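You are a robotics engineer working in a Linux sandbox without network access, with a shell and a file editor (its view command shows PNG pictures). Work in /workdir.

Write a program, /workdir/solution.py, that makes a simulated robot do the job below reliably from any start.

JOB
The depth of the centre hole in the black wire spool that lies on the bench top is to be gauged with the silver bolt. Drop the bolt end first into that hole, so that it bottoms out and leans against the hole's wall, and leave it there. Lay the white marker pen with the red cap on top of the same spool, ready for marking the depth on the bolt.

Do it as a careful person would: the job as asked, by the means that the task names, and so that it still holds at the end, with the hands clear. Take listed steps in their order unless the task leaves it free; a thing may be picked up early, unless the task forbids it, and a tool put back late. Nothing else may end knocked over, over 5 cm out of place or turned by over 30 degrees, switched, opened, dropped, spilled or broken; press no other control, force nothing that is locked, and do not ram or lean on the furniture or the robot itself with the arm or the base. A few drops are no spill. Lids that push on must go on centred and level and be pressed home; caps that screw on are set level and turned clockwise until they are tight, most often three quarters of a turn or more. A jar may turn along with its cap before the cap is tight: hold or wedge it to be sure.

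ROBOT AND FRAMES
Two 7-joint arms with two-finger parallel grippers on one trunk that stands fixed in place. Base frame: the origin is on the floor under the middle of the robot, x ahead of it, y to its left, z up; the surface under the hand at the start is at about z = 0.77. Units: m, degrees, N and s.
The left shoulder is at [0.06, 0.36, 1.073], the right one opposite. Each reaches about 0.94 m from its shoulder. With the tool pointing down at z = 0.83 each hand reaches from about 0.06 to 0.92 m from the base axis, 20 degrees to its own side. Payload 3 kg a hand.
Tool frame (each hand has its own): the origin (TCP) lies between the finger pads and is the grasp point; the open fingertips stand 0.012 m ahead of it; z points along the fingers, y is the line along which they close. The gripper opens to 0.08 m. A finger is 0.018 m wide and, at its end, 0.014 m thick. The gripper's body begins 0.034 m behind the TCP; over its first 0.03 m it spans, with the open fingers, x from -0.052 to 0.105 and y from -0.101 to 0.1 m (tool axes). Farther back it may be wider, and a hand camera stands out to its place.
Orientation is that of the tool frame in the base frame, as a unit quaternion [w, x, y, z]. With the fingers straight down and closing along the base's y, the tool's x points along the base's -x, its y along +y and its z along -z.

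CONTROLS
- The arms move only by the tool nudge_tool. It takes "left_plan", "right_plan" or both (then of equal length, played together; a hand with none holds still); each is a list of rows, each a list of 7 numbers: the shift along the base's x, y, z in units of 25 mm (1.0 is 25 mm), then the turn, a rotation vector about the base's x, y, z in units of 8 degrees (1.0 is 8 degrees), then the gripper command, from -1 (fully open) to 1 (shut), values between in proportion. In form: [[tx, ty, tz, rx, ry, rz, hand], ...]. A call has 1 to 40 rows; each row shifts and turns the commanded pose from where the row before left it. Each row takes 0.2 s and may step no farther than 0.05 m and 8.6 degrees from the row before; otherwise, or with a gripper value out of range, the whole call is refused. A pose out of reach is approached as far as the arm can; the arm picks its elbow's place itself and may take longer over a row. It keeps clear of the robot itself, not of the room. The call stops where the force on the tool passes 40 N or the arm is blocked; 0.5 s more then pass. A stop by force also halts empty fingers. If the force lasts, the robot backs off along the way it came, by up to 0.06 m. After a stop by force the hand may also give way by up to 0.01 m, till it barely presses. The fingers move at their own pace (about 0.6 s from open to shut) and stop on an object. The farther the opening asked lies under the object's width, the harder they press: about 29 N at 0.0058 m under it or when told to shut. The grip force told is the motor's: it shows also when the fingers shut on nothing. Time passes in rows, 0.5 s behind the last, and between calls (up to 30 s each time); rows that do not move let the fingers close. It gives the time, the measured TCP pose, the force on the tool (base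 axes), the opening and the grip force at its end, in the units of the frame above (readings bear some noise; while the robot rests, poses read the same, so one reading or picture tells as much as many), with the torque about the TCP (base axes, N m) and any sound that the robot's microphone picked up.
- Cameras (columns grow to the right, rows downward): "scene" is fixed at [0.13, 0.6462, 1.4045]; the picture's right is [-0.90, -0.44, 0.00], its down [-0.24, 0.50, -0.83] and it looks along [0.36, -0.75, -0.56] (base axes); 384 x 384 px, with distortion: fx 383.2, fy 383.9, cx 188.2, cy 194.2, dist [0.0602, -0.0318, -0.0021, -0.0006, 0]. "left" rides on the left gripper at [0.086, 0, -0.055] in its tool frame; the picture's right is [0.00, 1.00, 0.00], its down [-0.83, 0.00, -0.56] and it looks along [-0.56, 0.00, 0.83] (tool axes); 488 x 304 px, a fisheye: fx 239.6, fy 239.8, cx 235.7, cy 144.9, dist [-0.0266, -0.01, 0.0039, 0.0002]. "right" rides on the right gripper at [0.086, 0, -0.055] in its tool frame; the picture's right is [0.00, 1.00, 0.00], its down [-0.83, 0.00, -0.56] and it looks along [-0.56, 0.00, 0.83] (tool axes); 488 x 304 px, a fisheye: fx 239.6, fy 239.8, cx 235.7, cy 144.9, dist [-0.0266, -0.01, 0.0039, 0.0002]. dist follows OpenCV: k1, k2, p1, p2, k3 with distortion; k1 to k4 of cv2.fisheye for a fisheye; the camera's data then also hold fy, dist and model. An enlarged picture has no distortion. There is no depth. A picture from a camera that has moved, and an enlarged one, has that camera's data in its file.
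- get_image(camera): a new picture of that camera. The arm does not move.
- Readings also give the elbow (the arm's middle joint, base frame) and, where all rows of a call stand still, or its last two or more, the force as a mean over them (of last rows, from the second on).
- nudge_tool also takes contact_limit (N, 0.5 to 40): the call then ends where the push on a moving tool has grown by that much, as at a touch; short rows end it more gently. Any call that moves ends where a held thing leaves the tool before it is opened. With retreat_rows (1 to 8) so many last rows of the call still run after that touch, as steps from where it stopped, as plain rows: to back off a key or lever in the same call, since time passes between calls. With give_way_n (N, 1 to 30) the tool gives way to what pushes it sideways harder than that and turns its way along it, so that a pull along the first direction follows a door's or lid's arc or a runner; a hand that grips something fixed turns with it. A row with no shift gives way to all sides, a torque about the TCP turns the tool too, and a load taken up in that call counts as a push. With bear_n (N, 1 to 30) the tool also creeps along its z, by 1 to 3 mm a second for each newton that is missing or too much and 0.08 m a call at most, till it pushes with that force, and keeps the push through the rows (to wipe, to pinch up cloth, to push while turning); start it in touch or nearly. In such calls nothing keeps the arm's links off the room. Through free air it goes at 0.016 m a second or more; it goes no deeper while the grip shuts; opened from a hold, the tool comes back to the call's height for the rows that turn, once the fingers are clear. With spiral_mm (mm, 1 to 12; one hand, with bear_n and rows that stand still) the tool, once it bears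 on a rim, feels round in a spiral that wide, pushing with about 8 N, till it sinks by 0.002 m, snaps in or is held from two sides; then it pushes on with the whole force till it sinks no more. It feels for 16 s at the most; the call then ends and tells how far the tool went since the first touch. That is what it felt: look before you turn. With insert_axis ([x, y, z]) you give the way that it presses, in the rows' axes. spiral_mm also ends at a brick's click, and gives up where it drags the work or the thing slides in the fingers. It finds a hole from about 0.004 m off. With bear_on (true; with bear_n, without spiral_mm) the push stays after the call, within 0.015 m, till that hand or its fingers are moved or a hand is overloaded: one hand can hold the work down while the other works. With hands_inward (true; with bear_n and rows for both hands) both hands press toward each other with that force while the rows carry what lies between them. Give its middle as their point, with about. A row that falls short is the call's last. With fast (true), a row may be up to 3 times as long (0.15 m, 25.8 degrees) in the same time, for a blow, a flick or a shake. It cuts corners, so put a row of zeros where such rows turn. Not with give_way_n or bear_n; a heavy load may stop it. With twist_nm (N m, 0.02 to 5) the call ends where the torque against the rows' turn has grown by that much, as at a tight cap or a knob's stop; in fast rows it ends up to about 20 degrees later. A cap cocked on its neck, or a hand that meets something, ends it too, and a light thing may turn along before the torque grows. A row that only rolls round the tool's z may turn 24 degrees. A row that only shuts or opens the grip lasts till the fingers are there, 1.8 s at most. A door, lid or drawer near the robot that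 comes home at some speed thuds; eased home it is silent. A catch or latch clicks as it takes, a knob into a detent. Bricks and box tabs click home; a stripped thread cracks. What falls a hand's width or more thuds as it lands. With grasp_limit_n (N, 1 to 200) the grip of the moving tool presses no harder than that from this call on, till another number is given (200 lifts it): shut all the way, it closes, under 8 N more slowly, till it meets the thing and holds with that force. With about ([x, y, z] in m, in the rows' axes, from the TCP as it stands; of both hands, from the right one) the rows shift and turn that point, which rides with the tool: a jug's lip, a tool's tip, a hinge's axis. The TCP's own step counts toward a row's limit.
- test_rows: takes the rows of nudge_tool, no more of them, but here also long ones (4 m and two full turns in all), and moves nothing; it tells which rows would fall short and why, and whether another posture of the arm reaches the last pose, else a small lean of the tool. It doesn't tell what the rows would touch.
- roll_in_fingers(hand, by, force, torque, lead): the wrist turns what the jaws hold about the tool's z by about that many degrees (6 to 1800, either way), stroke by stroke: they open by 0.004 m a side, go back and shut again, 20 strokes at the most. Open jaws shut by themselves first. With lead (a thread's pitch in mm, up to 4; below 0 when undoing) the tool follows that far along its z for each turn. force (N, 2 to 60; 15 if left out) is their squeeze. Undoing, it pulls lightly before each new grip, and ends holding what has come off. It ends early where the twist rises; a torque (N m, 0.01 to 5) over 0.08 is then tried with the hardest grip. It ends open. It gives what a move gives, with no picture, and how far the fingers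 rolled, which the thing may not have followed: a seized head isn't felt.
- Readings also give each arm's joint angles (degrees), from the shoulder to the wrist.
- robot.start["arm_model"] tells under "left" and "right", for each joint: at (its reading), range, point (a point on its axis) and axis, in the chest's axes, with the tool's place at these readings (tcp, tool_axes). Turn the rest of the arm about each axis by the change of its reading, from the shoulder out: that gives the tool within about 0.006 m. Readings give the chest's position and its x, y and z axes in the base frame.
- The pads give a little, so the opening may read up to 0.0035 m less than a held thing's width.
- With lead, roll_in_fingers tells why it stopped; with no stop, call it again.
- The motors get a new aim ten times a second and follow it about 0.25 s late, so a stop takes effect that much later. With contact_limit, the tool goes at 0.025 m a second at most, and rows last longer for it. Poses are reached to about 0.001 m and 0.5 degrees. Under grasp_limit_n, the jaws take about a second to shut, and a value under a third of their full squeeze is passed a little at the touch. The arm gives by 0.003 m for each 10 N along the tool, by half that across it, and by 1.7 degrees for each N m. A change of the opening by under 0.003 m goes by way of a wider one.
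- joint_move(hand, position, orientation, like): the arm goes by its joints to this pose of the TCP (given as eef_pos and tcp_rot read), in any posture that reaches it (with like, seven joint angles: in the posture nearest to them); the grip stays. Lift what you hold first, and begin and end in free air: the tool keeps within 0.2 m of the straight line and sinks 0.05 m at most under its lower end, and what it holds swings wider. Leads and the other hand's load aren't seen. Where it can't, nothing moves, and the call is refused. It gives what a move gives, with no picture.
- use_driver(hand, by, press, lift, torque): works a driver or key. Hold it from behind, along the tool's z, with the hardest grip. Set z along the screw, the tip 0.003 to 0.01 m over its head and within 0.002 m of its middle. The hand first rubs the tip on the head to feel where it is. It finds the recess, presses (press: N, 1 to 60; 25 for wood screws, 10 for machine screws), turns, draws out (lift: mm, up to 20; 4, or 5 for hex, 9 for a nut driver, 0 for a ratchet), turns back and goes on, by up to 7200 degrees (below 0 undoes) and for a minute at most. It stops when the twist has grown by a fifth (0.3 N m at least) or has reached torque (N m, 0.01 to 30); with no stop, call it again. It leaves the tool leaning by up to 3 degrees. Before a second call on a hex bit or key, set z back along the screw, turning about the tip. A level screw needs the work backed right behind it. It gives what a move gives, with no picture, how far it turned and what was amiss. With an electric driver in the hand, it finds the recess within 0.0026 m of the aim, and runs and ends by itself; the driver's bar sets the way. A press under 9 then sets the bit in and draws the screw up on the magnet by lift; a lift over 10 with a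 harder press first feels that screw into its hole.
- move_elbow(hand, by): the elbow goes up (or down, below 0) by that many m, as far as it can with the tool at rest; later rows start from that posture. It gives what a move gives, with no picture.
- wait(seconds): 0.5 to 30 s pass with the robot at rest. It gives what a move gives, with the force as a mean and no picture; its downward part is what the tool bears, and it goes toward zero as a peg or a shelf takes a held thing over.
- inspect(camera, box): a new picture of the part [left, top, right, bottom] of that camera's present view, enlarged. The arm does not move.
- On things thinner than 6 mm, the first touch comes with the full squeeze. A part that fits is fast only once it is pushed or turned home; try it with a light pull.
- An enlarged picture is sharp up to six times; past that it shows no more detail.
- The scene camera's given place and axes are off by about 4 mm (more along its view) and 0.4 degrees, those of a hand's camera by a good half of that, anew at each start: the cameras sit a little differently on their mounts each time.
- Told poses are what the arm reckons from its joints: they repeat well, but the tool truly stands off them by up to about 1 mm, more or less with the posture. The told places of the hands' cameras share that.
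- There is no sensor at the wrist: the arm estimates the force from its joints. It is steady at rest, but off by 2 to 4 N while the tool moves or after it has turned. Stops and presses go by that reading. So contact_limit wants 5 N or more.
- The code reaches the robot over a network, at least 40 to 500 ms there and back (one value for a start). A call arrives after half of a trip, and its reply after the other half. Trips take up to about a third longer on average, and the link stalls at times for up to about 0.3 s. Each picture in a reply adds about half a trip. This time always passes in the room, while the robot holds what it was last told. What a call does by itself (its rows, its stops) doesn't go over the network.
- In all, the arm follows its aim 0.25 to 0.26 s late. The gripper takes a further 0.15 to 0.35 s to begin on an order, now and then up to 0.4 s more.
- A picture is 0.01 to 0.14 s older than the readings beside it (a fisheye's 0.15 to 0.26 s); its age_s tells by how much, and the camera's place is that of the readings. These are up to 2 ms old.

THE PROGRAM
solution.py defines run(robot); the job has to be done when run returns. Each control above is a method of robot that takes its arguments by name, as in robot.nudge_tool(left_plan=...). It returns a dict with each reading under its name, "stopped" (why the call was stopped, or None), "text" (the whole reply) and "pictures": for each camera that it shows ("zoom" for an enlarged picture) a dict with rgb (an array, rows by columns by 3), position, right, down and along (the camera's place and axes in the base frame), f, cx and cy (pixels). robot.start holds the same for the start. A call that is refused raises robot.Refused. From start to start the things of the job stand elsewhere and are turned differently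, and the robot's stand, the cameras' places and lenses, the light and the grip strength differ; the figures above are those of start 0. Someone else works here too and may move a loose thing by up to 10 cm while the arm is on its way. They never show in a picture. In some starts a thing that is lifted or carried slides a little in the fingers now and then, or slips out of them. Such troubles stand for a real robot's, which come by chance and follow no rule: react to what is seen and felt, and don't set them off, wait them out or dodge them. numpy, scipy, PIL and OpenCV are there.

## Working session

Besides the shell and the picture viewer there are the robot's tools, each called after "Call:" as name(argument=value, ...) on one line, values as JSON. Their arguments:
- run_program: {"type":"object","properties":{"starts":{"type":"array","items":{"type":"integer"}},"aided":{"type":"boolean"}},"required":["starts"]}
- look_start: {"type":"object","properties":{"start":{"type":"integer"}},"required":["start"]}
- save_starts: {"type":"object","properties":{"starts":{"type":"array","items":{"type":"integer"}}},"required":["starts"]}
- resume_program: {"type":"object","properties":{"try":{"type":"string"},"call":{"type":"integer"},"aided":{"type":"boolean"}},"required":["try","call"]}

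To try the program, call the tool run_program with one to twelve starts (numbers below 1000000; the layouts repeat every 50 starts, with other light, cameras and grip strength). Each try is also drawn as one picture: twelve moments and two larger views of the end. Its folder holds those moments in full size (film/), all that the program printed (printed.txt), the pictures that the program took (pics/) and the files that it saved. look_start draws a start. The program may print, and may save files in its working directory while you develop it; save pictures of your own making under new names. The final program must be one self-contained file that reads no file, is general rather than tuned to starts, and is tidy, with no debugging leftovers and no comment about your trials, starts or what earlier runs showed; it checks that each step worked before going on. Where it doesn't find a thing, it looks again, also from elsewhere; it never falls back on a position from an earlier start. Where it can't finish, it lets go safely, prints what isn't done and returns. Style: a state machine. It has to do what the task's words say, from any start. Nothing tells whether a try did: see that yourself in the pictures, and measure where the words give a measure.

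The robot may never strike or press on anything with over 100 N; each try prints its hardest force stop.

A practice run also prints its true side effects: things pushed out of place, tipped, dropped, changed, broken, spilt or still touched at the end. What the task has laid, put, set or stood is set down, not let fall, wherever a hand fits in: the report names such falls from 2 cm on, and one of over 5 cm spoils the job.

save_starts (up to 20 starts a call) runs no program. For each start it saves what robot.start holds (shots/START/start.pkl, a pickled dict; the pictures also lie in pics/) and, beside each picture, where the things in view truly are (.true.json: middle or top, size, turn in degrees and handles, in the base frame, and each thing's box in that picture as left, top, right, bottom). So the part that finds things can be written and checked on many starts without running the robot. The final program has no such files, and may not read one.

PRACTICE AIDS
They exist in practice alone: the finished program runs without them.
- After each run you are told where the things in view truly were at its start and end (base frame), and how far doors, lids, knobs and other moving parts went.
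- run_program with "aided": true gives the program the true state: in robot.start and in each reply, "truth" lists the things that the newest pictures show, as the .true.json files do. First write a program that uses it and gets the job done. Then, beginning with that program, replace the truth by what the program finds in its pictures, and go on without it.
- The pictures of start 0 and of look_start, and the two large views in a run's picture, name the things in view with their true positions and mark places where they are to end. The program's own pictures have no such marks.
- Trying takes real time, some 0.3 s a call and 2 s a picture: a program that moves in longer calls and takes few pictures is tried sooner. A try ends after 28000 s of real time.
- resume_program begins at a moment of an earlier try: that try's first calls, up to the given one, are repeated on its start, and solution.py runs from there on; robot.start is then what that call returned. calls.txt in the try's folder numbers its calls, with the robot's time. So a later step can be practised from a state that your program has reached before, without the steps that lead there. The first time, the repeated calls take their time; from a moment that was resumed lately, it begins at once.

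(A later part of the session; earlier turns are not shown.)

```bash
cd /workdir && cat build.sh && ./build.sh && cmp solution.py clean.py && wc -l solution.py && awk '{ if (length($0)>m) m=length($0) } END {print m}' solution.py && sed -n 1,420p solution.py
```

```text
#!/bin/bash
# build.sh [extra files...]: clean program plus optional development parts
cd /workdir; cat part_vision.py part_motion.py > clean.py; cat clean.py "$@" > solution.py; python3 -m py_compile solution.py && wc -l solution.py
1023 solution.py
1023 solution.py
116
"""Gauge the spool's centre hole with the bolt, then lay the marker pen on the spool.

Lengths are in metres and angles in degrees. Places are in the base frame unless
a name or a comment says otherwise.
"""
import itertools
from collections import Counter
from dataclasses import dataclass, replace
from enum import Enum, auto
from typing import Callable

import cv2
import numpy as np
from scipy import ndimage, optimize
from scipy.spatial.transform import Rotation

# The things of the job.
BENCH_Z = 0.77
SPOOL_TOP_Z = BENCH_Z + 0.055
SPOOL_RADIUS = 0.1
HOLE_RADIUS = 0.026
BOLT_LENGTH = 0.057
THREAD_LENGTH = 0.05
THREAD_WIDTH = 0.01
THREAD_PITCH = 0.0015
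HEAD_OFFSET = 0.025         # from the bolt's middle to the middle of its head
PEN_LENGTH = 0.135
CAP_OFFSET = 0.043          # from the pen's middle to the middle of its red cap
PLUG_OFFSET = -0.066        # and to the middle of the red plug at its other end
AXIS_HEIGHT = 0.009         # of the lying pen, and of the lying bolt at its head

# The robot.
SIDE = {"left": 1, "right": -1}
SHOULDER = np.array([0.06, 0.36, 1.073])                                        # of the left arm
WRIST_BEHIND, WRIST_ASIDE = 0.207, 0.088                                        # from the TCP
CAMERA_PLACE = np.array([0.086, 0.0, -0.055])                                   # tool frame
CAMERA_AXES = np.array([[0, 1, 0], [-0.826, 0, -0.563], [-0.563, 0, 0.826]])    # right, down, along
SIGHT_ANGLE = 26            # between the fingers and the line of sight that is aimed at things
FULL_OPENING = 0.08
FINGER_TIP = 0.012
UP = np.array([0.0, 0.0, 1.0])
FINGERS_DOWN = np.diag([-1.0, 1.0, -1.0])

# The way of working. Places are those of the left arm; the right arm mirrors them.
WORK_AREA = np.array([0.84, 0.55])      # how far ahead and to each side; machines stand beyond it
PARKING_PLACE = np.array([0.38, 0.45, 1.1])
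SEARCH_SPOTS = [(0.46, 0.22), (0.62, 0.12), (0.62, 0.4), (0.38, 0.05), (0.38, 0.42)]
TRAVEL_Z = SPOOL_TOP_Z + 0.05
HOVER = 0.03                # the last stretch to a thing is gone slowly, feeling for a touch
FINGER_GAP = 0.002          # between the fingertips and the surface under a thing that they take
DROP_LEAN = 20              # of the bolt from upright when it is let go
DROP_OFFSET = 0.0085        # of its head from the hole's middle then
LEAST_LEAN = 9              # under this the bolt can stand by itself on its end
PEN_RING = 0.043            # from the hole's middle to where the pen is laid
BOLT_RING = 0.06            # and to where the bolt is laid to be gripped anew
MOST_VISITS = 20            # to any one state


# ---------------------------------------------------------------- geometry

def unit(yaw):
    return np.array([np.cos(np.radians(yaw)), np.sin(np.radians(yaw)), 0.0])


def normalised(vectors):
    return vectors / np.linalg.norm(vectors, axis=-1, keepdims=True)


def bearing(vector):
    return np.degrees(np.arctan2(vector[1], vector[0]))


def wrap(angle):
    return (angle + 180) % 360 - 180


def apart(a, b):
    """Horizontal distance between points."""
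    return np.linalg.norm(np.asarray(a)[..., :2] - np.asarray(b)[..., :2], axis=-1)


def margin(points):
    """How far points are from the far edge and the sides of the work area."""
    return np.min(WORK_AREA - abs(points[..., :2]), axis=-1)


def at_height(point, z):
    return np.array([point[0], point[1], z])


def frame(angles):
    """Tool axes for (yaw, pitch, roll). Zero is fingers down; a positive pitch raises the camera."""
    yaw, pitch, roll = angles
    return Rotation.from_euler("ZXY", [yaw, roll, pitch], degrees=True).as_matrix() @ FINGERS_DOWN


def block(xs, ys, zs, spacing=0.006):
    """Points that fill the ranges xs and ys at each of the depths zs."""
    spans = [np.linspace(a, b, int((b - a) / spacing) + 2) for a, b in (xs, ys)]
    return np.stack(np.meshgrid(*spans, zs), -1).reshape(-1, 3)


def square(half, spacing):
    return block((-half, half), (-half, half), (0,), spacing)


def pairs(first, second):
    """Every row of first with every row of second."""
    return np.repeat(first, len(second), 0), np.tile(second, (len(first), 1))


def finger_blocks(opening):
    """Pads and shanks of both fingers, in the tool frame."""
    y = opening / 2
    pad = block((-0.009, 0.009), (y, y + 0.0145), (FINGER_TIP, -0.007))
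    shank = np.vstack([block((-0.009, 0.009), (y + 0.008, y + 0.016), (-0.007,)),
                       block((-0.011, 0.011), (y + 0.011, y + 0.026), (-0.022, -0.034))])
    return [pad, shank, pad * [1, -1, 1], shank * [1, -1, 1]]


def hand_points(opening):
    """Outline of fingers, body, rear housing and camera, in the tool frame."""
    body = block((-0.021, 0.021), (-0.103, 0.103), (-0.034, -0.06))
    housing = block((-0.052, -0.02), (-0.017, 0.017), (-0.044, -0.08))
    camera = [block((x, x), (-0.016, 0.016), (z,))
              for x, z in ((0.073, -0.06), (0.091, -0.047), (0.108, -0.068))]
    return np.vstack([*finger_blocks(opening), body, housing, *camera])


class Pose:
    """Place and (yaw, pitch, roll) of a tool."""

    def __init__(self, place, angles):
        self.place, self.angles = np.array(place, float), np.array(angles, float)
        self.axes = frame(angles)

    def shifted(self, shift):
        return Pose(self.place + shift, self.angles)

    def raised(self, height):
        return self.shifted(height * UP)

    def above(self, z):
        return self.raised(max(z - self.place[2], 0))

    def hand(self, opening):
        return hand_points(opening) @ self.axes.T + self.place


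def view_pose(point, distance, yaw, slant=0):
    """The pose whose camera sees a point from that distance, slant degrees off the vertical."""
    pose = Pose(point, (yaw, SIGHT_ANGLE - slant, 0))
    sight = np.array([-np.sin(np.radians(SIGHT_ANGLE)), 0, np.cos(np.radians(SIGHT_ANGLE))])
    return pose.shifted(-pose.axes @ (CAMERA_PLACE + distance * sight))


@dataclass
class Rod:
    """A lying bolt or pen. Its yaw points to the bolt's threaded end, or to the pen's cap."""
    middle: np.ndarray
    yaw: float
    slope: float = 0.0

    def point(self, along):
        slope = np.radians(self.slope)
        return self.middle + along * (np.cos(slope) * unit(self.yaw) + np.sin(slope) * UP)


# ---------------------------------------------------------------- vision

LEVEL_AXES = np.array([unit(yaw) for yaw in range(0, 180, 10)])


class Picture:
    """A hand camera's picture. mount_error (tool frame) corrects the camera's told place."""

    def __init__(self, data, mount_error=(0, 0, 0), opening=FULL_OPENING):
        self.data = data
        self.axes = np.array([data["right"], data["down"], data["along"]])
        self.tool_axes = self.axes.T @ CAMERA_AXES
        self.tcp = data["position"] - self.tool_axes @ CAMERA_PLACE
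        self.eye = data["position"] + self.tool_axes @ mount_error
        self.opening = opening

    def project(self, points):
        x, y, z = np.moveaxis((points - self.eye) @ self.axes.T, -1, 0)
        if self.data.get("model") == "fisheye":
            r = np.hypot(x, y) + 1e-9
            t = np.minimum(np.arctan2(r, z), 1.5)
            scale = t * np.polyval([*self.data["dist"][::-1], 1], t * t) / r
        else:
            scale = 1 / np.maximum(z, 1e-3)
        f = self.data["f"]
        return np.stack([self.data["cx"] + f * x * scale,
                         self.data["cy"] + self.data.get("fy", f) * y * scale], -1)

    def sample(self, points):
        """Colours at a grid of points, and which of them the camera sees past its own hand."""
        rgb = self.data["rgb"].astype(np.float32)
        pixels = self.project(points).astype(np.float32)
        clear = np.ones(rgb.shape[:2], np.uint8)
        for part in finger_blocks(self.opening):
            outline = self.project(part @ self.tool_axes.T + self.tcp).astype(np.int32)
            cv2.fillConvexPoly(clear, cv2.convexHull(outline), 0)
        right, down, along = np.moveaxis((points - self.eye) @ self.axes.T, -1, 0)
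        seen = cv2.remap(clear, pixels, None, cv2.INTER_NEAREST) > 0
        seen &= (down < 0.62 * along) & (np.hypot(right, down) < 1.7 * along)
        return cv2.remap(rgb, pixels, None, cv2.INTER_LINEAR, borderMode=cv2.BORDER_REPLICATE), seen


class Plan:
    """A picture redrawn to scale on the level plane through centre. Columns run along yaw."""

    def __init__(self, picture, centre, half, cell, yaw=0.0):
        self.centre, self.cell, self.yaw = centre, cell, yaw
        self.steps = np.arange(-round(half / cell), round(half / cell) + 1) * cell
        self.along, self.across = np.meshgrid(self.steps, self.steps)
        self.points = self.place(self.along[..., None], self.across[..., None])
        self.rgb, self.seen = picture.sample(self.points)

    def place(self, along, across):
        return self.centre + along * unit(self.yaw) + across * unit(self.yaw + 90)

    def blur(self, layer, size):
        return cv2.GaussianBlur(layer.astype(np.float32), (0, 0), size / self.cell)

    def light(self):
        """Log brightness, so that contrasts don't depend on the exposure."""
        return np.log(self.rgb.mean(-1) + 10)

    def redness(self):
        red, green, blue = np.moveaxis(self.rgb, -1, 0)
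        return (red - np.maximum(green, blue) - np.maximum(green - blue, 0)) / (red + 20)

    def read(self, layer, along, across):
        """Values of a layer at places given in the plan's own axes."""
        index = (np.array(np.broadcast_arrays(across, along)) - self.steps[0]) / self.cell
        return ndimage.map_coordinates(layer, index, order=1, mode="nearest")

    def shifted(self, layer, yaw, along, across=0.0):
        """For each cell, the layer's value at that offset from it."""
        dx, dy, _ = np.round((along * unit(yaw) + across * unit(yaw + 90)) / self.cell).astype(int)
        return np.roll(layer, (-dy, -dx), (0, 1))

    def peaks(self, score, least, count):
        """Cells of the best local maxima within the work area."""
        score = np.where(self.seen & (margin(self.points) > 0), score, -np.inf)
        cells = []
        while len(cells) < count and score.max() > least:
            cells.append(np.unravel_index(score.argmax(), score.shape))
            score[apart(self.points, self.points[cells[-1]]) < 0.04] = -np.inf
        return cells


def spool_guesses(picture):
    """Places that look like a dark round hole at the height of the spool's top."""
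    plan = Plan(picture, at_height(picture.eye, SPOOL_TOP_Z), 0.5, 0.002)
    dy, dx = np.gradient(plan.blur(plan.light(), 0.002))
    strength = np.hypot(dx, dy) + 0.03
    score = np.mean([plan.shifted((dx * unit(yaw)[0] + dy * unit(yaw)[1]) / strength, yaw, HOLE_RADIUS)
                     for yaw in range(0, 360, 10)], 0)
    return [plan.points[cell] for cell in plan.peaks(score, 0.6, 3)]


def fit_hole(picture, guess):
    """Middle and apparent radius of the spool's hole near a guess, or None."""
    plan = Plan(picture, guess, 0.045, 0.0004)
    light = plan.blur(plan.light(), 0.0005)
    radii = np.arange(0.016, 0.036, 0.0001)
    spokes = np.array([unit(yaw)[:2] for yaw in range(0, 360, 4)])
    along, across = spokes.T[..., None] * radii
    rise = np.gradient(plan.read(np.exp(light), along, across), axis=1)
    rise *= plan.read(ndimage.minimum_filter(plan.seen, 7).astype(float), along, across) > 0.5
    edge_radii = radii[rise.argmax(1)]
    inside, outside = (plan.read(light, *(spokes.T * (edge_radii + step))) for step in (-0.003, 0.003))
    edge = (spokes * edge_radii[:, None])[outside - inside > 0.25]
    enough = 0.38 * len(spokes)         # the pen and the bolt's head may hide the rest
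    if len(edge) < enough:
        return None

    def misfit(circle):
        return apart(edge, circle) - circle[2]

    def support(circle):
        return np.sum(abs(misfit(circle)) < 0.001)

    circle = max(block((-0.01, 0.01), (-0.01, 0.01), (HOLE_RADIUS,), 0.001), key=support)
    circle = optimize.least_squares(misfit, circle, loss="cauchy", f_scale=0.0003, x_scale=0.001).x
    if support(circle) < enough or abs(circle[2] - HOLE_RADIUS) > 0.003:
        return None
    return plan.place(*circle[:2]), circle[2]


def bolt_likeness(plan):
    """Returns a function of yaw that scores each cell as the middle of a short, thin, bright bar."""
    light = plan.blur(plan.light(), 0.002)
    grey = plan.blur(np.log(plan.rgb.min(-1) + 10), 0.002)

    def score(yaw):
        bar = np.sort([plan.shifted(grey, yaw, s) for s in np.linspace(-0.019, 0.019, 5)], 0)
        ring = [(s, t) for s in (-0.015, 0, 0.015) for t in (-0.011, 0.011)] + [(-0.04, 0), (0.04, 0)]
        around = np.sort([plan.shifted(light, yaw, s, t) for s, t in ring], 0)
        return bar[:2].mean(0) - around[-2:].mean(0)

    return score


def pen_likeness(plan):
    """Returns a function of yaw that scores each cell as the middle of a white bar with a red cap."""
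    red = plan.blur(plan.redness(), 0.002)
    white = plan.blur(np.log(plan.rgb.min(-1) + 10), 0.002)

    def score(yaw):
        cap = np.min([plan.shifted(red, yaw, s) for s in (0.03, 0.042, 0.054)], 0)
        barrel = np.min([plan.shifted(white, yaw, s) for s in (-0.048, -0.036, 0.0, 0.008)], 0)
        beside = np.median([plan.shifted(white, yaw, s, t)
                            for s in (-0.045, 0.0, 0.04) for t in (-0.02, 0.02)], 0)
        return np.minimum(cap, 0.6 * (barrel - beside))

    return score


def rod_guesses(picture, likeness, spool):
    """Likely rods on the bench and on the spool's top, the clearest and nearest first."""
    found = []
    on_bench = Plan(picture, at_height(picture.eye, BENCH_Z + AXIS_HEIGHT), 0.44, 0.002)
    on_spool = Plan(picture, spool + AXIS_HEIGHT * UP, 0.18, 0.002)
    share = (picture.eye[2] - on_spool.centre[2]) / (picture.eye[2] - on_bench.centre[2])
    on_bench.seen &= apart(picture.eye + share * (on_bench.points - picture.eye), spool) > SPOOL_RADIUS
    on_spool.seen &= apart(on_spool.points, spool) < SPOOL_RADIUS
    yaws = np.arange(0, 360, 10)
    for plan in (on_bench, on_spool):
        scores = np.array(list(map(likeness(plan), yaws)))
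        best, turn = scores.max(0), yaws[scores.argmax(0)]
        rank = best * (best > 0.17) / (1 + (apart(plan.points, picture.eye) / 0.25) ** 2)
        found += [(rank[cell], Rod(plan.points[cell], turn[cell])) for cell in plan.peaks(rank, 0, 3)]
    return [rod for _, rod in sorted(found, key=lambda pair: -pair[0])[:3]]


def thread_match(picture, middles, axes):
    """For each line in space, how well the picture along it keeps step with sixteen turns of thread."""
    grey = picture.data["rgb"].mean(-1).astype(np.float32)
    ripple = np.sign(cv2.GaussianBlur(grey, (0, 0), 0.8) - cv2.GaussianBlur(grey, (0, 0), 2.2))
    turns = np.arange(-8, 8, 0.25)
    pixels = picture.project(middles[:, None] + THREAD_PITCH * turns[:, None] * axes[:, None])
    across = normalised(np.cross(axes, middles - picture.eye))
    aside = picture.project(middles + 0.0006 * across) - picture.project(middles)
    lanes = [(pixels + lane * aside[:, None]).astype(np.float32) for lane in range(-2, 3)]
    profiles = np.mean([cv2.remap(ripple, lane, None, cv2.INTER_LINEAR) for lane in lanes], 0)
    waves = np.exp(2j * np.pi * np.outer(turns, np.linspace(0.94, 1.06, 5)))
    return abs(profiles @ waves).max(1) / len(turns)


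def thread_guesses(picture, centre):
    """The likely bolt, if any, where thread shows on the level around centre in an enlarged picture."""
    middles, axes = pairs(centre + square(0.06, 0.004), LEVEL_AXES)
    match = thread_match(picture, middles, axes)
    threaded = match > 0.3
    return [Rod(middles[threaded].mean(0), bearing(axes[match.argmax()]))] if threaded.any() else []


def fit_thread(picture, guess):
    """The strip near a guess that ripples most at the thread's pitch."""
    plan = Plan(picture, guess.middle, 0.05, 0.0002, guess.yaw)
    ripple = plan.blur(plan.light(), 0.0002) - plan.blur(plan.light(), 0.0006)
    ripple = np.tanh(ripple / (5 * np.median(abs(ripple)) + 1e-6)) * plan.seen
    phase = 2 * np.pi * plan.along / THREAD_PITCH
    parts = [ndimage.gaussian_filter(ripple * wave(phase), (1, 8)) for wave in (np.cos, np.sin)]
    thread = np.minimum(np.hypot(*parts), 0.35)

    cell, strips = 0.0004, []
    along, across = np.meshgrid(*[np.arange(-0.05, 0.05, cell)] * 2)
    size = round(THREAD_LENGTH / cell), round(THREAD_WIDTH / cell)
    for turn in range(-20, 21):
        cos, sin, _ = unit(turn)
        turned = np.array([along * cos - across * sin, along * sin + across * cos])
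        cover = cv2.blur(plan.read(thread, *turned), size, borderType=cv2.BORDER_CONSTANT)
        strips.append((cover.max(), Rod(plan.place(*turned.reshape(2, -1)[:, cover.argmax()]), guess.yaw + turn)))
    return max(strips, key=lambda pair: pair[0])[1]


def head_edges(picture, bolt):
    """How strongly the lengthwise edges of a hexagon head show on both sides of the bolt's axis."""
    plan = Plan(picture, bolt.point(-HEAD_OFFSET), 0.011, 0.0002, bolt.yaw)
    band = plan.blur(plan.light(), 0.0003)[:, abs(plan.steps) < 0.002]
    steps = abs(np.median(np.diff(band, axis=0), axis=1))
    return steps.reshape(2, -1).sum(1).min()


def fit_bolt(picture, guess):
    """The lying bolt near a guess in an enlarged picture, or None."""
    thread = fit_thread(picture, guess)
    lanes = thread.middle + np.outer(np.linspace(-0.004, 0.004, 9), unit(thread.yaw + 90))
    if thread_match(picture, lanes, unit(thread.yaw)[None]).max() < 0.22:
        return None
    shift = (BOLT_LENGTH - THREAD_LENGTH) / 2
    bolts = [Rod(thread.point(-shift), thread.yaw), Rod(thread.point(shift), thread.yaw + 180)]
    edges = [head_edges(picture, bolt) for bolt in bolts]
    return bolts[np.argmax(edges)] if max(edges) > 1.5 * min(edges) + 0.08 else None


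def bolt_lies_at(picture, bolt):
    """Whether the bright shank still shows where it was found."""
    plan = Plan(picture, bolt.middle, 0.04, 0.0005, bolt.yaw)
    light = plan.blur(plan.light(), 0.001)
    along = np.linspace(0.0, 0.022, 8)[:, None]
    shank = plan.read(light, along, np.linspace(-0.003, 0.003, 5)).max(1)
    beside = plan.read(light, along, np.array([-0.009, 0.009])).max(1)
    return np.median(shank - beside) > 0.15


def pen_lies_at(picture, pen):
    """Whether the red cap and the white barrel still show where they were found."""
    def redness(along):
        return np.median(Plan(picture, pen.point(along), 0.004, 0.001).redness())

    return min(map(redness, (0.04, 0.055))) > 0.15 + max(map(redness, (-0.04, 0.0)))


def pen_marks(picture, guess):
```

```bash
cd /workdir && sed -n 420,1100p clean.py
```

```text
def pen_marks(picture, guess):
    """Where the pen's red cap and red plug appear on the level plane of a guess, or None."""
    plan = Plan(picture, guess.middle, 0.11, 0.0005, guess.yaw)
    red = plan.blur(plan.redness(), 0.0005) * plan.seen
    level = np.percentile(red[(abs(plan.along - CAP_OFFSET) < 0.02) & (abs(plan.across) < 0.015)], 85)
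    mask = ndimage.binary_opening(red > max(0.5 * level, 0.2), np.ones((3, 3)))
    labels, count = ndimage.label(ndimage.binary_closing(mask, np.ones((17, 3))))    # bridges highlights
    blobs = [plan.points[labels == label] for label in range(1, count + 1)]
    marks = []
    for offset, areas in ((CAP_OFFSET, (450e-6, 2200e-6)), (PLUG_OFFSET, (40e-6, 600e-6))):
        middles = [blob.mean(0) for blob in blobs if areas[0] < len(blob) * plan.cell ** 2 < areas[1]]
        misses = [apart(middle, guess.point(offset)) for middle in middles]
        if not misses or min(misses) > 0.04:
            return None
        marks.append(middles[np.argmin(misses)])
    return marks


def fit_pen(pictures, guess):
    """The pen near a guess from two pictures taken side by side, or None. It may be propped up."""
    marks = [pen_marks(picture, guess) for picture in pictures]
    if any(found is None for found in marks):
        return None
    first, second = (picture.eye for picture in pictures)
    ends = []
    for a, b in zip(*marks):
        depth = np.linalg.lstsq(np.column_stack([a - first, second - b]), second - first, rcond=None)[0][0]
        ends.append(first + depth * (a - first) - AXIS_HEIGHT / 2 * UP)     # the axis is under what shows
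    if abs(np.linalg.norm(ends[0] - ends[1]) - (CAP_OFFSET - PLUG_OFFSET)) > 0.012:
        return None
    for z in (BENCH_Z + AXIS_HEIGHT, SPOOL_TOP_Z + AXIS_HEIGHT):
        if all(abs(end[2] - z) < 0.012 for end in ends):
            ends = [at_height(end, z) for end in ends]
    cap, plug = ends
    axis = normalised(cap - plug)
    middle = (cap + plug - axis * (CAP_OFFSET + PLUG_OFFSET)) / 2
    return Rod(middle, bearing(axis), np.degrees(np.arcsin(axis[2])))


def bolt_at_hole(pictures, hole):
    """The bolt that slanted pictures from several sides show in the hole or across it, or None."""
    room = HOLE_RADIUS - 0.0045
    spots = hole + square(room, 0.0033)
    spots = spots[apart(spots, hole) < room + 0.0005]
    feet, tops = pairs(spots - 0.052 * UP, spots - 0.02 * UP)
    down = normalised(feet - tops)
    fits = apart(feet - THREAD_LENGTH * down, hole) < room
    standing = (feet - BOLT_LENGTH / 2 * down)[fits], down[fits]
    middles, axes = np.concatenate([standing, pairs(spots + AXIS_HEIGHT * UP, LEVEL_AXES)], axis=1)
    match = np.linalg.norm([thread_match(picture, middles, axes) for picture in pictures], axis=0)
    best = match.argmax()
    if match[best] > 0.3:
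        return Rod(middles[best], bearing(axes[best]), np.degrees(np.arcsin(axes[best, 2])))
    return None


def upright_head(pictures, hole):
    """Where a bolt's head shines level with the spool's top from all sides, or None."""
    plans = [Plan(picture, hole + 0.003 * UP, 0.04, 0.0003) for picture in pictures]
    radius = apart(plans[0].points, hole)
    light = np.min([plan.light() - np.median(plan.light()[radius < HOLE_RADIUS]) for plan in plans], 0)
    head = (ndimage.minimum_filter(light, 19) > 0.6) & (radius < HOLE_RADIUS - 0.004)
    return plans[0].points[head].mean(0) if head.any() else None


# ---------------------------------------------------------------- grips

@dataclass(frozen=True)
class Grip:
    """One way to hold a rod. Of the grips that are possible, the one of least cost is used."""
    along: float            # where on the rod the fingers close
    width: float            # how thick it is there
    turn: float             # the tool's yaw from the rod's
    pitch: float
    roll: float = 0.0
    skew: float = 0.0       # further yaw, which the closing fingers pass on to the rod
    back: float = 0.0       # how far the fingers stand off the rod's axis, away from the camera's side
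    cost: float = 0.0

    @property
    def opening(self):
        return self.width + 0.014 + 0.018 * np.tan(np.radians(abs(self.skew)))

    def pose(self, rod):
        """The tool's pose on a rod, as deep as the fingers can go when the rod lies on a surface."""
        height = frame((0, self.pitch, self.roll))[2]
        lowest = (np.vstack(finger_blocks(self.opening)) @ height).min()
        depth = (FINGER_GAP - lowest - AXIS_HEIGHT) / -height[2]
        yaw = rod.yaw + self.turn + self.skew
        pitch = self.pitch - rod.slope * np.cos(np.radians(self.turn))
        pose = Pose(rod.point(self.along) + self.back * unit(yaw), (yaw, pitch, self.roll))
        return pose.shifted(-depth * pose.axes[:, 2])

    def clears(self, rod, spool):
        hand = self.pose(rod).hand(self.opening)
        floor = np.where(apart(hand, spool) < SPOOL_RADIUS + 0.003, SPOOL_TOP_Z, BENCH_Z)
        return np.all(hand[:, 2] > floor + 0.001)


# These lean the fingers toward the threaded end, so that the hand stays above the hole.
HEAD_GRIPS = [Grip(0.003 - HEAD_OFFSET, 0.018, turn, pitch, cost=cost)
              for turn, pitch, cost in ((0, -15, 0), (180, 28, 0), (0, -8, 1), (180, 18, 1))]

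# These only serve to bring an awkwardly placed bolt into the open.
SPARE_GRIPS = [Grip(0.0, width, turn, pitch, skew=skew, cost=5 + abs(pitch - 3) / 12 + abs(skew) / 15)
               for width, turns, skews in ((0.009, (0, 180), (0, 20, -20, 40, -40)), (BOLT_LENGTH, (90, -90), (0,)))
               for turn, pitch, skew in itertools.product(turns, (0, 15, -15, 28, -25), skews)]

# These take it by its ends where it lies along the foot of the spool.
CORNER_GRIPS = [Grip(along, BOLT_LENGTH, turn, 21, back=back, cost=9 + abs(along) / 0.003 + back / 0.002)
                for along, turn, back in itertools.product((0, 0.003, -0.003), (90, -90), (0, 0.002, 0.004))]

PEN_GRIPS = [Grip(along, 0.017, turn, pitch, roll, cost=abs(along) / 0.015 + abs(pitch) / 10 + abs(roll) / 5)
             for along, turn, pitch, roll in itertools.product(
                 (0, -0.02, -0.045, 0.045), (0, 180), (0, 10, -10, 25), (0, 5, -5, 10, -10))]


@dataclass
class Thing:
    """What tells the bolt and the pen apart while they are looked for and picked up."""
    name: str
    length: float
    side: int               # of the bench, where the search begins
    grips: list
    lies_at: Callable
    rod: Rod = None         # as it was found last
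    stayed: bool = False    # whether it was found twice in one place
    last_place: np.ndarray = None


def drop_pose(grip, hole, yaw):
    """The pose, at that yaw, that holds the bolt slanting into the hole as deep as the hand allows."""
    bolt = Rod(np.zeros(3), yaw - grip.turn, DROP_LEAN - 90)
    bolt.middle = hole - DROP_OFFSET * unit(bolt.yaw) - bolt.point(-HEAD_OFFSET)
    pose = grip.pose(bolt)
    return pose.raised(hole[2] + 0.003 - pose.hand(grip.opening)[:, 2].min())


# ---------------------------------------------------------------- arms

class Hindered(Exception):
    """A move was stopped or is out of reach, or the held thing was lost."""


class Arm:
    def __init__(self, robot, name):
        self.robot, self.name, self.side = robot, name, SIDE[name]
        self.mirror = np.array([1, self.side, 1])
        self.lens = robot.start["pictures"][name]
        self.mount_error = np.zeros(3)
        self.opening = FULL_OPENING
        self.loaded = False
        self.note(robot.start)

    def note(self, reply):
        w, x, y, z = reply[f"{self.name}_tcp_rot"]
        turn = Rotation.from_quat([x, y, z, w]) * Rotation.from_matrix(FINGERS_DOWN)
        yaw, roll, pitch = turn.as_euler("ZXY", degrees=True)
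        self.pose = Pose(reply[f"{self.name}_eef_pos"], (yaw, pitch, roll))
        self.width = reply[f"{self.name}_gripper_width"]

    def heading(self, place):
        return bearing(place - SHOULDER * self.mirror)

    def easy_yaw(self, place):
        """The yaw that leaves the wrist in the middle of its range."""
        return self.heading(place) - 45 * self.side

    def unwound(self, pose):
        """A pose's angles with the yaw counted so that the wrist never turns through its stop."""
        easy = self.easy_yaw(pose.place)
        return np.array([easy + wrap(pose.angles[0] - easy), *pose.angles[1:]])

    def strain(self, pose):
        """A cost that rises steeply as the arm is stretched or folded, or the wrist wound up."""
        reach, axis = pose.place - SHOULDER * self.mirror, pose.axes[:, 2]
        span = np.hypot(reach @ axis - WRIST_BEHIND, np.linalg.norm(np.cross(reach, axis)) - WRIST_ASIDE)
        turn = abs(wrap(pose.angles[0] - self.easy_yaw(pose.place))) / 135
        return ((span - 0.46) / 0.2) ** 8 + turn ** 8 + turn / 2

    def rows(self, way, step, turn_step):
        rows = []
        for start, end in zip([self.pose, *way], way):
            shift, first, last = end.place - start.place, self.unwound(start), self.unwound(end)
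            count = 1 + int(max(np.linalg.norm(shift) / step, np.linalg.norm(last - first) / turn_step))
            frames = [frame(angles) for angles in np.linspace(first, last, count + 1)]
            for before, after in zip(frames, frames[1:]):
                turn = Rotation.from_matrix(after @ before.T).as_rotvec(degrees=True)
                rows.append(np.r_[shift / count / 0.025, turn / 8, 1 - 2 * self.opening / FULL_OPENING].tolist())
        return rows

    def play(self, way, step, **limits):
        """Go through some poses and come to rest. Returns why the arm was stopped, or None."""
        rows = self.rows([*way, way[-1], way[-1]], step, 7.5)
        for first in range(0, len(rows), 40):
            reply = self.robot.nudge_tool(**{f"{self.name}_plan": rows[first:first + 40]}, **limits)
            self.note(reply)
            if self.loaded and self.width < 0.004:
                self.loaded = False
                raise Hindered("the held thing slipped out")
            if reply["stopped"]:
                return reply["stopped"]
        return None

    def move(self, *way):
        near_machines = margin(way[-1].place) < 0.09
        stopped = self.play(way, 0.03, **({"contact_limit": 20} if near_machines else {}))
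        if stopped or np.linalg.norm(self.pose.place - way[-1].place) > 0.006:
            raise Hindered(stopped or "the arm fell short")

    def feel(self, pose):
        """Creep toward a pose till something is touched. Returns whether it was."""
        return self.play([pose], 0.001, contact_limit=7) is not None

    def route(self, pose):
        """The way to a pose that passes above the things on the bench."""
        return [self.pose.above(TRAVEL_Z), pose.above(TRAVEL_Z), pose]

    def travel(self, pose):
        self.move(*self.route(pose))

    def choose(self, options):
        """Of some (cost, pose, ...) options, the cheapest one in reach, without its cost."""
        for _, pose, *rest in sorted(options, key=lambda option: option[0] + self.strain(option[1]))[:20]:
            rows = self.rows(self.route(pose), 0.08, 20)
            if "every row is in reach" in self.robot.test_rows(**{f"{self.name}_plan": rows})["text"]:
                return (pose, *rest) if rest else pose
        raise Hindered("no fitting pose is in reach")

    def withdraw(self):
        """Rise clear of things. Empty fingers then open wide, out of the camera's view."""
        if self.pose.place[2] < TRAVEL_Z:
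            self.move(self.pose.above(TRAVEL_Z))
        if not self.loaded:
            self.opening = FULL_OPENING

    def park(self):
        self.withdraw()
        self.travel(Pose(PARKING_PLACE * self.mirror, (0, 0, 0)))

    def grasp(self, width):
        """Shut the fingers. Returns whether they hold something of that width."""
        self.opening = 0.0
        self.play([self.pose], 0.03)
        self.loaded = abs(self.width - width) < 0.004
        return self.loaded

    def release(self, opening):
        self.opening, self.loaded = opening, False
        self.play([self.pose], 0.03)

    def look_down(self, point, distance, yaw=0):
        """Bring the camera straight above a point, as near to that yaw as is easy."""
        self.withdraw()
        self.travel(self.choose([(abs(turn) / 60, view_pose(point, distance, yaw + turn))
                                 for turn in range(-180, 180, 30)]))

    def picture(self):
        return Picture(self.robot.get_image(camera=self.name)["pictures"][self.name], self.mount_error, self.width)

    def zoom(self, point, radius):
        """An enlarged picture of what is within that radius of a point."""
        right, down, along = CAMERA_AXES @ self.pose.axes.T
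        eye = self.pose.place + self.pose.axes @ CAMERA_PLACE
        view = Picture(dict(self.lens, position=eye, right=right, down=down, along=along), self.mount_error)
        size = np.array(self.lens["rgb"].shape[1::-1])
        half = min(size.min() / 2, self.lens["f"] * radius / np.linalg.norm(point - eye))
        middle = np.clip(view.project(point), half, size - half)
        reply = self.robot.inspect(camera=self.name, box=[int(v) for v in (*(middle - half), *(middle + half))])
        return Picture(reply["pictures"]["zoom"], self.mount_error, self.width)


# ---------------------------------------------------------------- the job

class State(Enum):
    """Each state but the last two is carried out by the method of Job that has its name."""
    FIND_SPOOL = auto()
    UNCOVER_HOLE = auto()
    CHECK_HOLE = auto()
    FIND_BOLT = auto()
    PICK_BOLT = auto()
    FREE_BOLT = auto()
    DROP_BOLT = auto()
    TIP_BOLT = auto()
    FIND_PEN = auto()
    PICK_PEN = auto()
    LAY_PEN = auto()
    SHOVE = auto()
    RECOVER = auto()
    DONE = auto()
    GIVE_UP = auto()


class Job:
    """After every action the spool is looked at again, and what shows there decides the next step."""

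    def __init__(self, robot):
        self.robot = robot
        self.arms = {name: Arm(robot, name) for name in SIDE}
        self.arm = self.arms["right"]   # the arm that is not parked
        self.bolt = Thing("bolt", BOLT_LENGTH, 1, HEAD_GRIPS + SPARE_GRIPS + CORNER_GRIPS, bolt_lies_at)
        self.pen = Thing("pen", PEN_LENGTH, -1, PEN_GRIPS, pen_lies_at)
        self.thing = self.bolt          # the one being worked on
        self.grip = None
        self.misses = Counter()         # by grip
        self.spool = None               # the middle of its top
        self.spool_view = None          # from straight above
        self.head = None                # of the bolt, while it is in the hole
        self.bolt_leans = False

    def run(self):
        state, visits = State.FIND_SPOOL, Counter()
        while state not in (State.DONE, State.GIVE_UP) and visits[state] < MOST_VISITS:
            visits[state] += 1
            state = self.attempt(getattr(self, state.name.lower()))
        if state is State.DONE:
            print("Done: the bolt leans in the hole and the pen lies on the spool.")
        else:
            self.attempt(self.recover)
            if not self.bolt_leans:
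                print("Not done: the bolt is not seen to lean in the hole.")
            print("Not done: the pen is not seen to lie on the spool.")
        self.attempt(self.arm.park)

    def attempt(self, step):
        try:
            return step()
        except (Hindered, self.robot.Refused) as why:
            print(f"{step.__name__}: {why}")
            return State.RECOVER

    # Looking.

    def use_arm_for(self, point):
        """Work with the arm on a point's side, with the other out of its way. Both reach the spool."""
        wanted = self.arms["left" if point[1] > 0 else "right"]
        at_spool = self.spool is not None and apart(point, self.spool) < SPOOL_RADIUS
        if wanted is not self.arm and not at_spool and not self.arm.loaded:
            self.arm.park()
            self.arm = wanted

    def look_down(self, point, distance, yaw=0):
        self.use_arm_for(point)
        self.arm.look_down(point, distance, yaw)

    def search(self, last_place, side):
        """Wide pictures: from above the last known place, then from all over the bench."""
        if last_place is not None:
            self.look_down(at_height(last_place, BENCH_Z), 0.34)
            yield self.arm.picture()
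        for way, (x, y) in itertools.product((side, -side), SEARCH_SPOTS):
            self.look_down(np.array([x, y * way, BENCH_Z]), 0.41)
            yield self.arm.picture()

    def circle_hole(self):
        """Slanted pictures of the hole from three sides. They fix its place and the camera's on its mount."""
        arm, pictures, terms, middles = self.arm, [], [], []
        for turn in (120, 0, -120):
            arm.travel(view_pose(self.spool, 0.16, arm.easy_yaw(self.spool) + turn * arm.side, slant=34))
            picture = arm.zoom(self.spool, 0.04)
            hole = fit_hole(picture, self.spool)
            if hole is None:
                raise Hindered("the spool's hole is not where it was")
            middle, radius = hole
            pictures.append(picture)
            terms.append(np.c_[np.eye(3)[:, :2], -picture.tool_axes])
            middles.append(picture.eye + (middle - picture.eye) * HOLE_RADIUS / radius - SPOOL_TOP_Z * UP)
        fit = np.linalg.lstsq(np.vstack(terms), np.concatenate(middles), rcond=None)[0]
        self.spool = at_height(fit, SPOOL_TOP_Z)
        arm.mount_error = arm.mount_error + fit[2:]
        return [Picture(picture.data, arm.mount_error, arm.width) for picture in pictures]

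    def find(self, thing, guesses, measure):
        """Search for a thing and measure each likely one from close by. Returns whether it was found."""
        self.thing = thing
        for count, picture in enumerate(self.search(thing.last_place, thing.side)):
            for guess in guesses(picture):
                self.use_arm_for(guess.middle)
                if not self.arm.mount_error.any():
                    self.circle_hole()
                rod = measure(guess, -45 * (count % 3) * self.arm.side)
                if rod is not None:
                    thing.stayed = thing.rod is not None and apart(rod.middle, thing.rod.middle) < 0.002
                    thing.rod, thing.last_place = rod, rod.middle
                    return True
        print(f"The {thing.name} is nowhere to be seen.")
        return False

    def bolt_guesses(self, picture):
        """Bright bars first. On a bright ground only the thread tells, which takes enlarged pictures."""
        yield from rod_guesses(picture, bolt_likeness, self.spool)
        below = at_height(picture.eye, BENCH_Z)
        self.look_down(below, 0.3)
        for tile in np.vstack([self.spool + square(0.045, 0.1), below + square(0.09, 0.1)]) + AXIS_HEIGHT * UP:
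            if apart(tile, below) < 0.15:
                yield from thread_guesses(self.arm.zoom(tile, 0.06), tile)

    def pen_guesses(self, picture):
        return rod_guesses(picture, pen_likeness, self.spool)

    def covers_hole(self, pen):
        aside = abs((pen.middle - self.spool) @ unit(pen.yaw + 90))
        return pen.middle[2] > SPOOL_TOP_Z and aside < HOLE_RADIUS + 0.006

    def hole_is_covered(self):
        return self.pen.rod is not None and any(map(self.covers_hole, self.pen_guesses(self.spool_view)))

    def measure_bolt(self, guess, yaw):
        self.look_down(guess.middle, 0.2, yaw)
        return fit_bolt(self.arm.zoom(guess.middle, 0.05), guess)

    def measure_pen(self, guess, yaw):
        self.look_down(guess.middle, 0.22, yaw)
        arm = self.arm
        first = arm.zoom(guess.middle, 0.11)
        arm.move(arm.choose([(0, arm.pose.shifted(way * arm.pose.axes[:, 1])) for way in (0.07, -0.07)]))
        return fit_pen([first, arm.zoom(guess.middle, 0.11)], guess)

    # Handling.

    def pick(self):
        """Grasp the thing being worked on. Returns None once it is held, or else the state to go to."""
        arm, thing = self.arm, self.thing
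        grips = [grip for grip in thing.grips if grip.clears(thing.rod, self.spool)]
        if not grips:
            return State.SHOVE
        pose, self.grip = arm.choose([(grip.cost + 3 * self.misses[grip], grip.pose(thing.rod), grip)
                                      for grip in grips])
        arm.opening = self.grip.opening
        arm.travel(pose.raised(HOVER))
        if not (thing.stayed or thing.lies_at(arm.picture(), thing.rod)):
            print(f"The {thing.name} has moved.")
            return State.FIND_BOLT if thing is self.bolt else State.FIND_PEN
        if arm.feel(pose):
            arm.move(arm.pose.raised(0.001))
        if arm.pose.place[2] < pose.place[2] + 0.007 and arm.grasp(self.grip.width):
            return None
        self.misses[self.grip] += 1
        raise Hindered("the grasp missed")

    def hover_over_spool(self, pose):
        """Carry the held thing to a pose. Returns whether the spool still stands where it was."""
        self.arm.travel(pose)
        hole = fit_hole(self.arm.picture(), self.spool)
        if hole is not None and apart(hole[0], self.spool) < 0.008:
            return True
        for picture in self.search(None, self.arm.side):
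            for guess in spool_guesses(picture):
                hole = fit_hole(self.arm.zoom(guess, 0.06), guess)
                if hole is None:
                    continue
                if apart(hole[0], self.spool) > 0.005:
                    self.spool = hole[0]
                    return False
                self.arm.travel(pose)
                return True
        raise Hindered("the spool is nowhere to be seen")

    def set_down(self, pose):
        """Lower the held thing till it bears on what is under it, and let go."""
        arm = self.arm
        arm.travel(pose.raised(HOVER))
        if arm.feel(pose) and arm.pose.place[2] > pose.place[2] + 0.008:
            arm.feel(pose)      # a drooping end has touched first
        arm.release(self.grip.opening - 0.004)
        self.thing.last_place = pose.place

    def lay_on_spool(self, ring, cost):
        """Lay the held thing beside the hole, on the side of least cost. Returns whether it is there."""
        arm, options = self.arm, []
        for side, turn in itertools.product(range(0, 360, 15), (90, -90)):
            rod = Rod(self.spool + ring * unit(side) + AXIS_HEIGHT * UP, side + turn)
            pose = replace(self.grip, skew=0).pose(rod)
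            way = abs(arm.unwound(pose) - arm.unwound(arm.pose))[0] / 90 + apart(pose.place, arm.pose.place) / 0.2
            options.append((cost(rod.middle) + way, pose))
        pose = arm.choose(options)
        if not self.hover_over_spool(pose.above(TRAVEL_Z)):
            return False
        self.set_down(pose)
        return True

    # The states. Each returns the next one.

    def find_spool(self):
        last_seen = [] if self.spool is None else [self.spool]
        for picture in self.search(self.spool, self.bolt.side):
            for guess in spool_guesses(picture) + last_seen:
                self.arm.look_down(guess, 0.22)
                self.spool_view = self.arm.zoom(guess, SPOOL_RADIUS)
                hole = fit_hole(self.spool_view, guess)
                if hole is not None:
                    self.spool = hole[0]
                    return State.UNCOVER_HOLE if self.hole_is_covered() else State.CHECK_HOLE
        print("The spool is nowhere to be seen.")
        return State.GIVE_UP

    def uncover_hole(self):
        """The pen hides the bolt: see to the pen first, and look at the bolt afterwards."""
        self.bolt_leans = False
        return State.FIND_PEN

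    def check_hole(self):
        pictures, leaned_before = self.circle_hole(), self.bolt_leans
        bolt = bolt_at_hole(pictures, self.spool)
        lies_across = bolt is not None and bolt.slope > -30
        self.bolt_leans = bolt is not None and not lies_across and 90 + bolt.slope > LEAST_LEAN
        if self.bolt_leans:
            self.head = bolt.point(-HEAD_OFFSET)
            return State.FIND_PEN
        if leaned_before:
            return State.FIND_SPOOL     # look once more before touching it
        self.head = None if lies_across else upright_head(pictures, self.spool)
        return State.FIND_BOLT if self.head is None else State.TIP_BOLT

    def find_bolt(self):
        return State.PICK_BOLT if self.find(self.bolt, self.bolt_guesses, self.measure_bolt) else State.GIVE_UP

    def pick_bolt(self):
        return self.pick() or (State.DROP_BOLT if self.grip in HEAD_GRIPS else State.FREE_BOLT)

    def free_bolt(self):
        """Lay the bolt on a dark part of the spool's top, where nothing keeps the hand from its head."""
        def brightness(place):
            return 20 * Plan(self.spool_view, place, 0.04, 0.002).light().mean()

        return State.FIND_BOLT if self.lay_on_spool(BOLT_RING, brightness) else State.FREE_BOLT

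    def drop_bolt(self):
        arm = self.arm
        turns = (100, 80, 60, -100) if self.grip.turn == 0 else (-50, -80, 0, 50)
        pose = arm.choose([(3 * rank, drop_pose(self.grip, self.spool, arm.heading(self.spool) + turn * arm.side))
                           for rank, turn in enumerate(turns)])
        entry = pose.raised(THREAD_LENGTH)
        if not self.hover_over_spool(entry.shifted(0.015 * UP - 0.05 * unit(bearing(pose.axes[:, 2])))):
            return State.DROP_BOLT
        arm.move(entry.raised(0.015), entry)
        if arm.feel(pose) and arm.pose.place[2] > pose.place[2] + 0.012:
            raise Hindered("the bolt does not go into the hole")
        arm.release(self.grip.opening + 0.004)
        return State.FIND_SPOOL

    def tip_bolt(self):
        """Skim the spool's top with the shut fingers, to push an upright bolt over against the far wall."""
        arm, outward = self.arm, bearing(self.head - self.spool)
        start = at_height(self.head + 0.032 * unit(outward), SPOOL_TOP_Z + FINGER_TIP)
        pose = arm.choose([(0, Pose(start, (outward + turn, 0, 0))) for turn in (0, 180)])
        arm.opening = 0.0
        arm.travel(pose.raised(HOVER))
        arm.feel(pose.raised(-0.006))
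        arm.move(arm.pose.raised(0.0008))
        arm.feel(arm.pose.shifted(-0.029 * unit(outward)))
        return State.FIND_SPOOL

    def find_pen(self):
        if not self.find(self.pen, self.pen_guesses, self.measure_pen):
            return State.GIVE_UP
        pen = self.pen.rod
        on_top = pen.middle[2] > SPOOL_TOP_Z and abs(pen.slope) < 3 and apart(pen.middle, self.spool) < 0.065
        if not on_top or self.covers_hole(pen):
            return State.PICK_PEN
        return State.DONE if self.bolt_leans else State.CHECK_HOLE

    def pick_pen(self):
        return self.pick() or State.LAY_PEN

    def lay_pen(self):
        def nearness_to_bolt(place):
            return 100 * (self.head is not None and apart(place, self.head) < PEN_RING + 0.002)

        return State.FIND_SPOOL if self.lay_on_spool(PEN_RING, nearness_to_bolt) else State.LAY_PEN

    def shove(self):
        """Push a thing that lies too near the spool along its length, to where it is best gripped."""
        arm, thing, rod, options = self.arm, self.thing, self.thing.rod, []
        for end, push in itertools.product((1, -1), np.arange(0.012, 0.11, 0.008)):
            pushed = Rod(rod.point(-end * push), rod.yaw)
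            outcome = min((grip.cost for grip in thing.grips if grip.clears(pushed, self.spool)), default=30)
            outcome += (rod.middle - pushed.middle)[0] / 0.03       # rather away from the bench's front edge
            touch = thing.length / 2 + 0.0215                       # a finger's outside meets the end here
            for turn, pitch, back in itertools.product((90, -90), (0, 21), (0, 0.004, 0.008)):
                stroke = [Grip(end * along, 0, turn, pitch, back=back)
                          for along in np.linspace(touch + 0.007, touch - push, 5)]
                if all(grip.clears(rod, self.spool) for grip in stroke):
                    cost = outcome + push / 0.01 + pitch / 30 + back / 0.003 + 3 * self.misses[stroke[0]]
                    options.append((cost, stroke[0].pose(rod), stroke[-1].pose(rod), stroke[0]))
        first, last, self.grip = arm.choose(options)
        self.misses[self.grip] += 1         # if a further push is needed, another way is tried
        arm.opening = self.grip.opening
        arm.travel(first.raised(HOVER))
        if not arm.feel(first):
            arm.feel(last)
        return State.FIND_SPOOL

    def recover(self):
        """Put back what is still held, empty the hand and begin with a fresh look."""
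        if self.arm.loaded:
            self.set_down(self.grip.pose(self.thing.rod))
        elif self.grip is not None:
            self.arm.release(self.grip.opening)
        return State.FIND_SPOOL


def run(robot):
    Job(robot).run()
```

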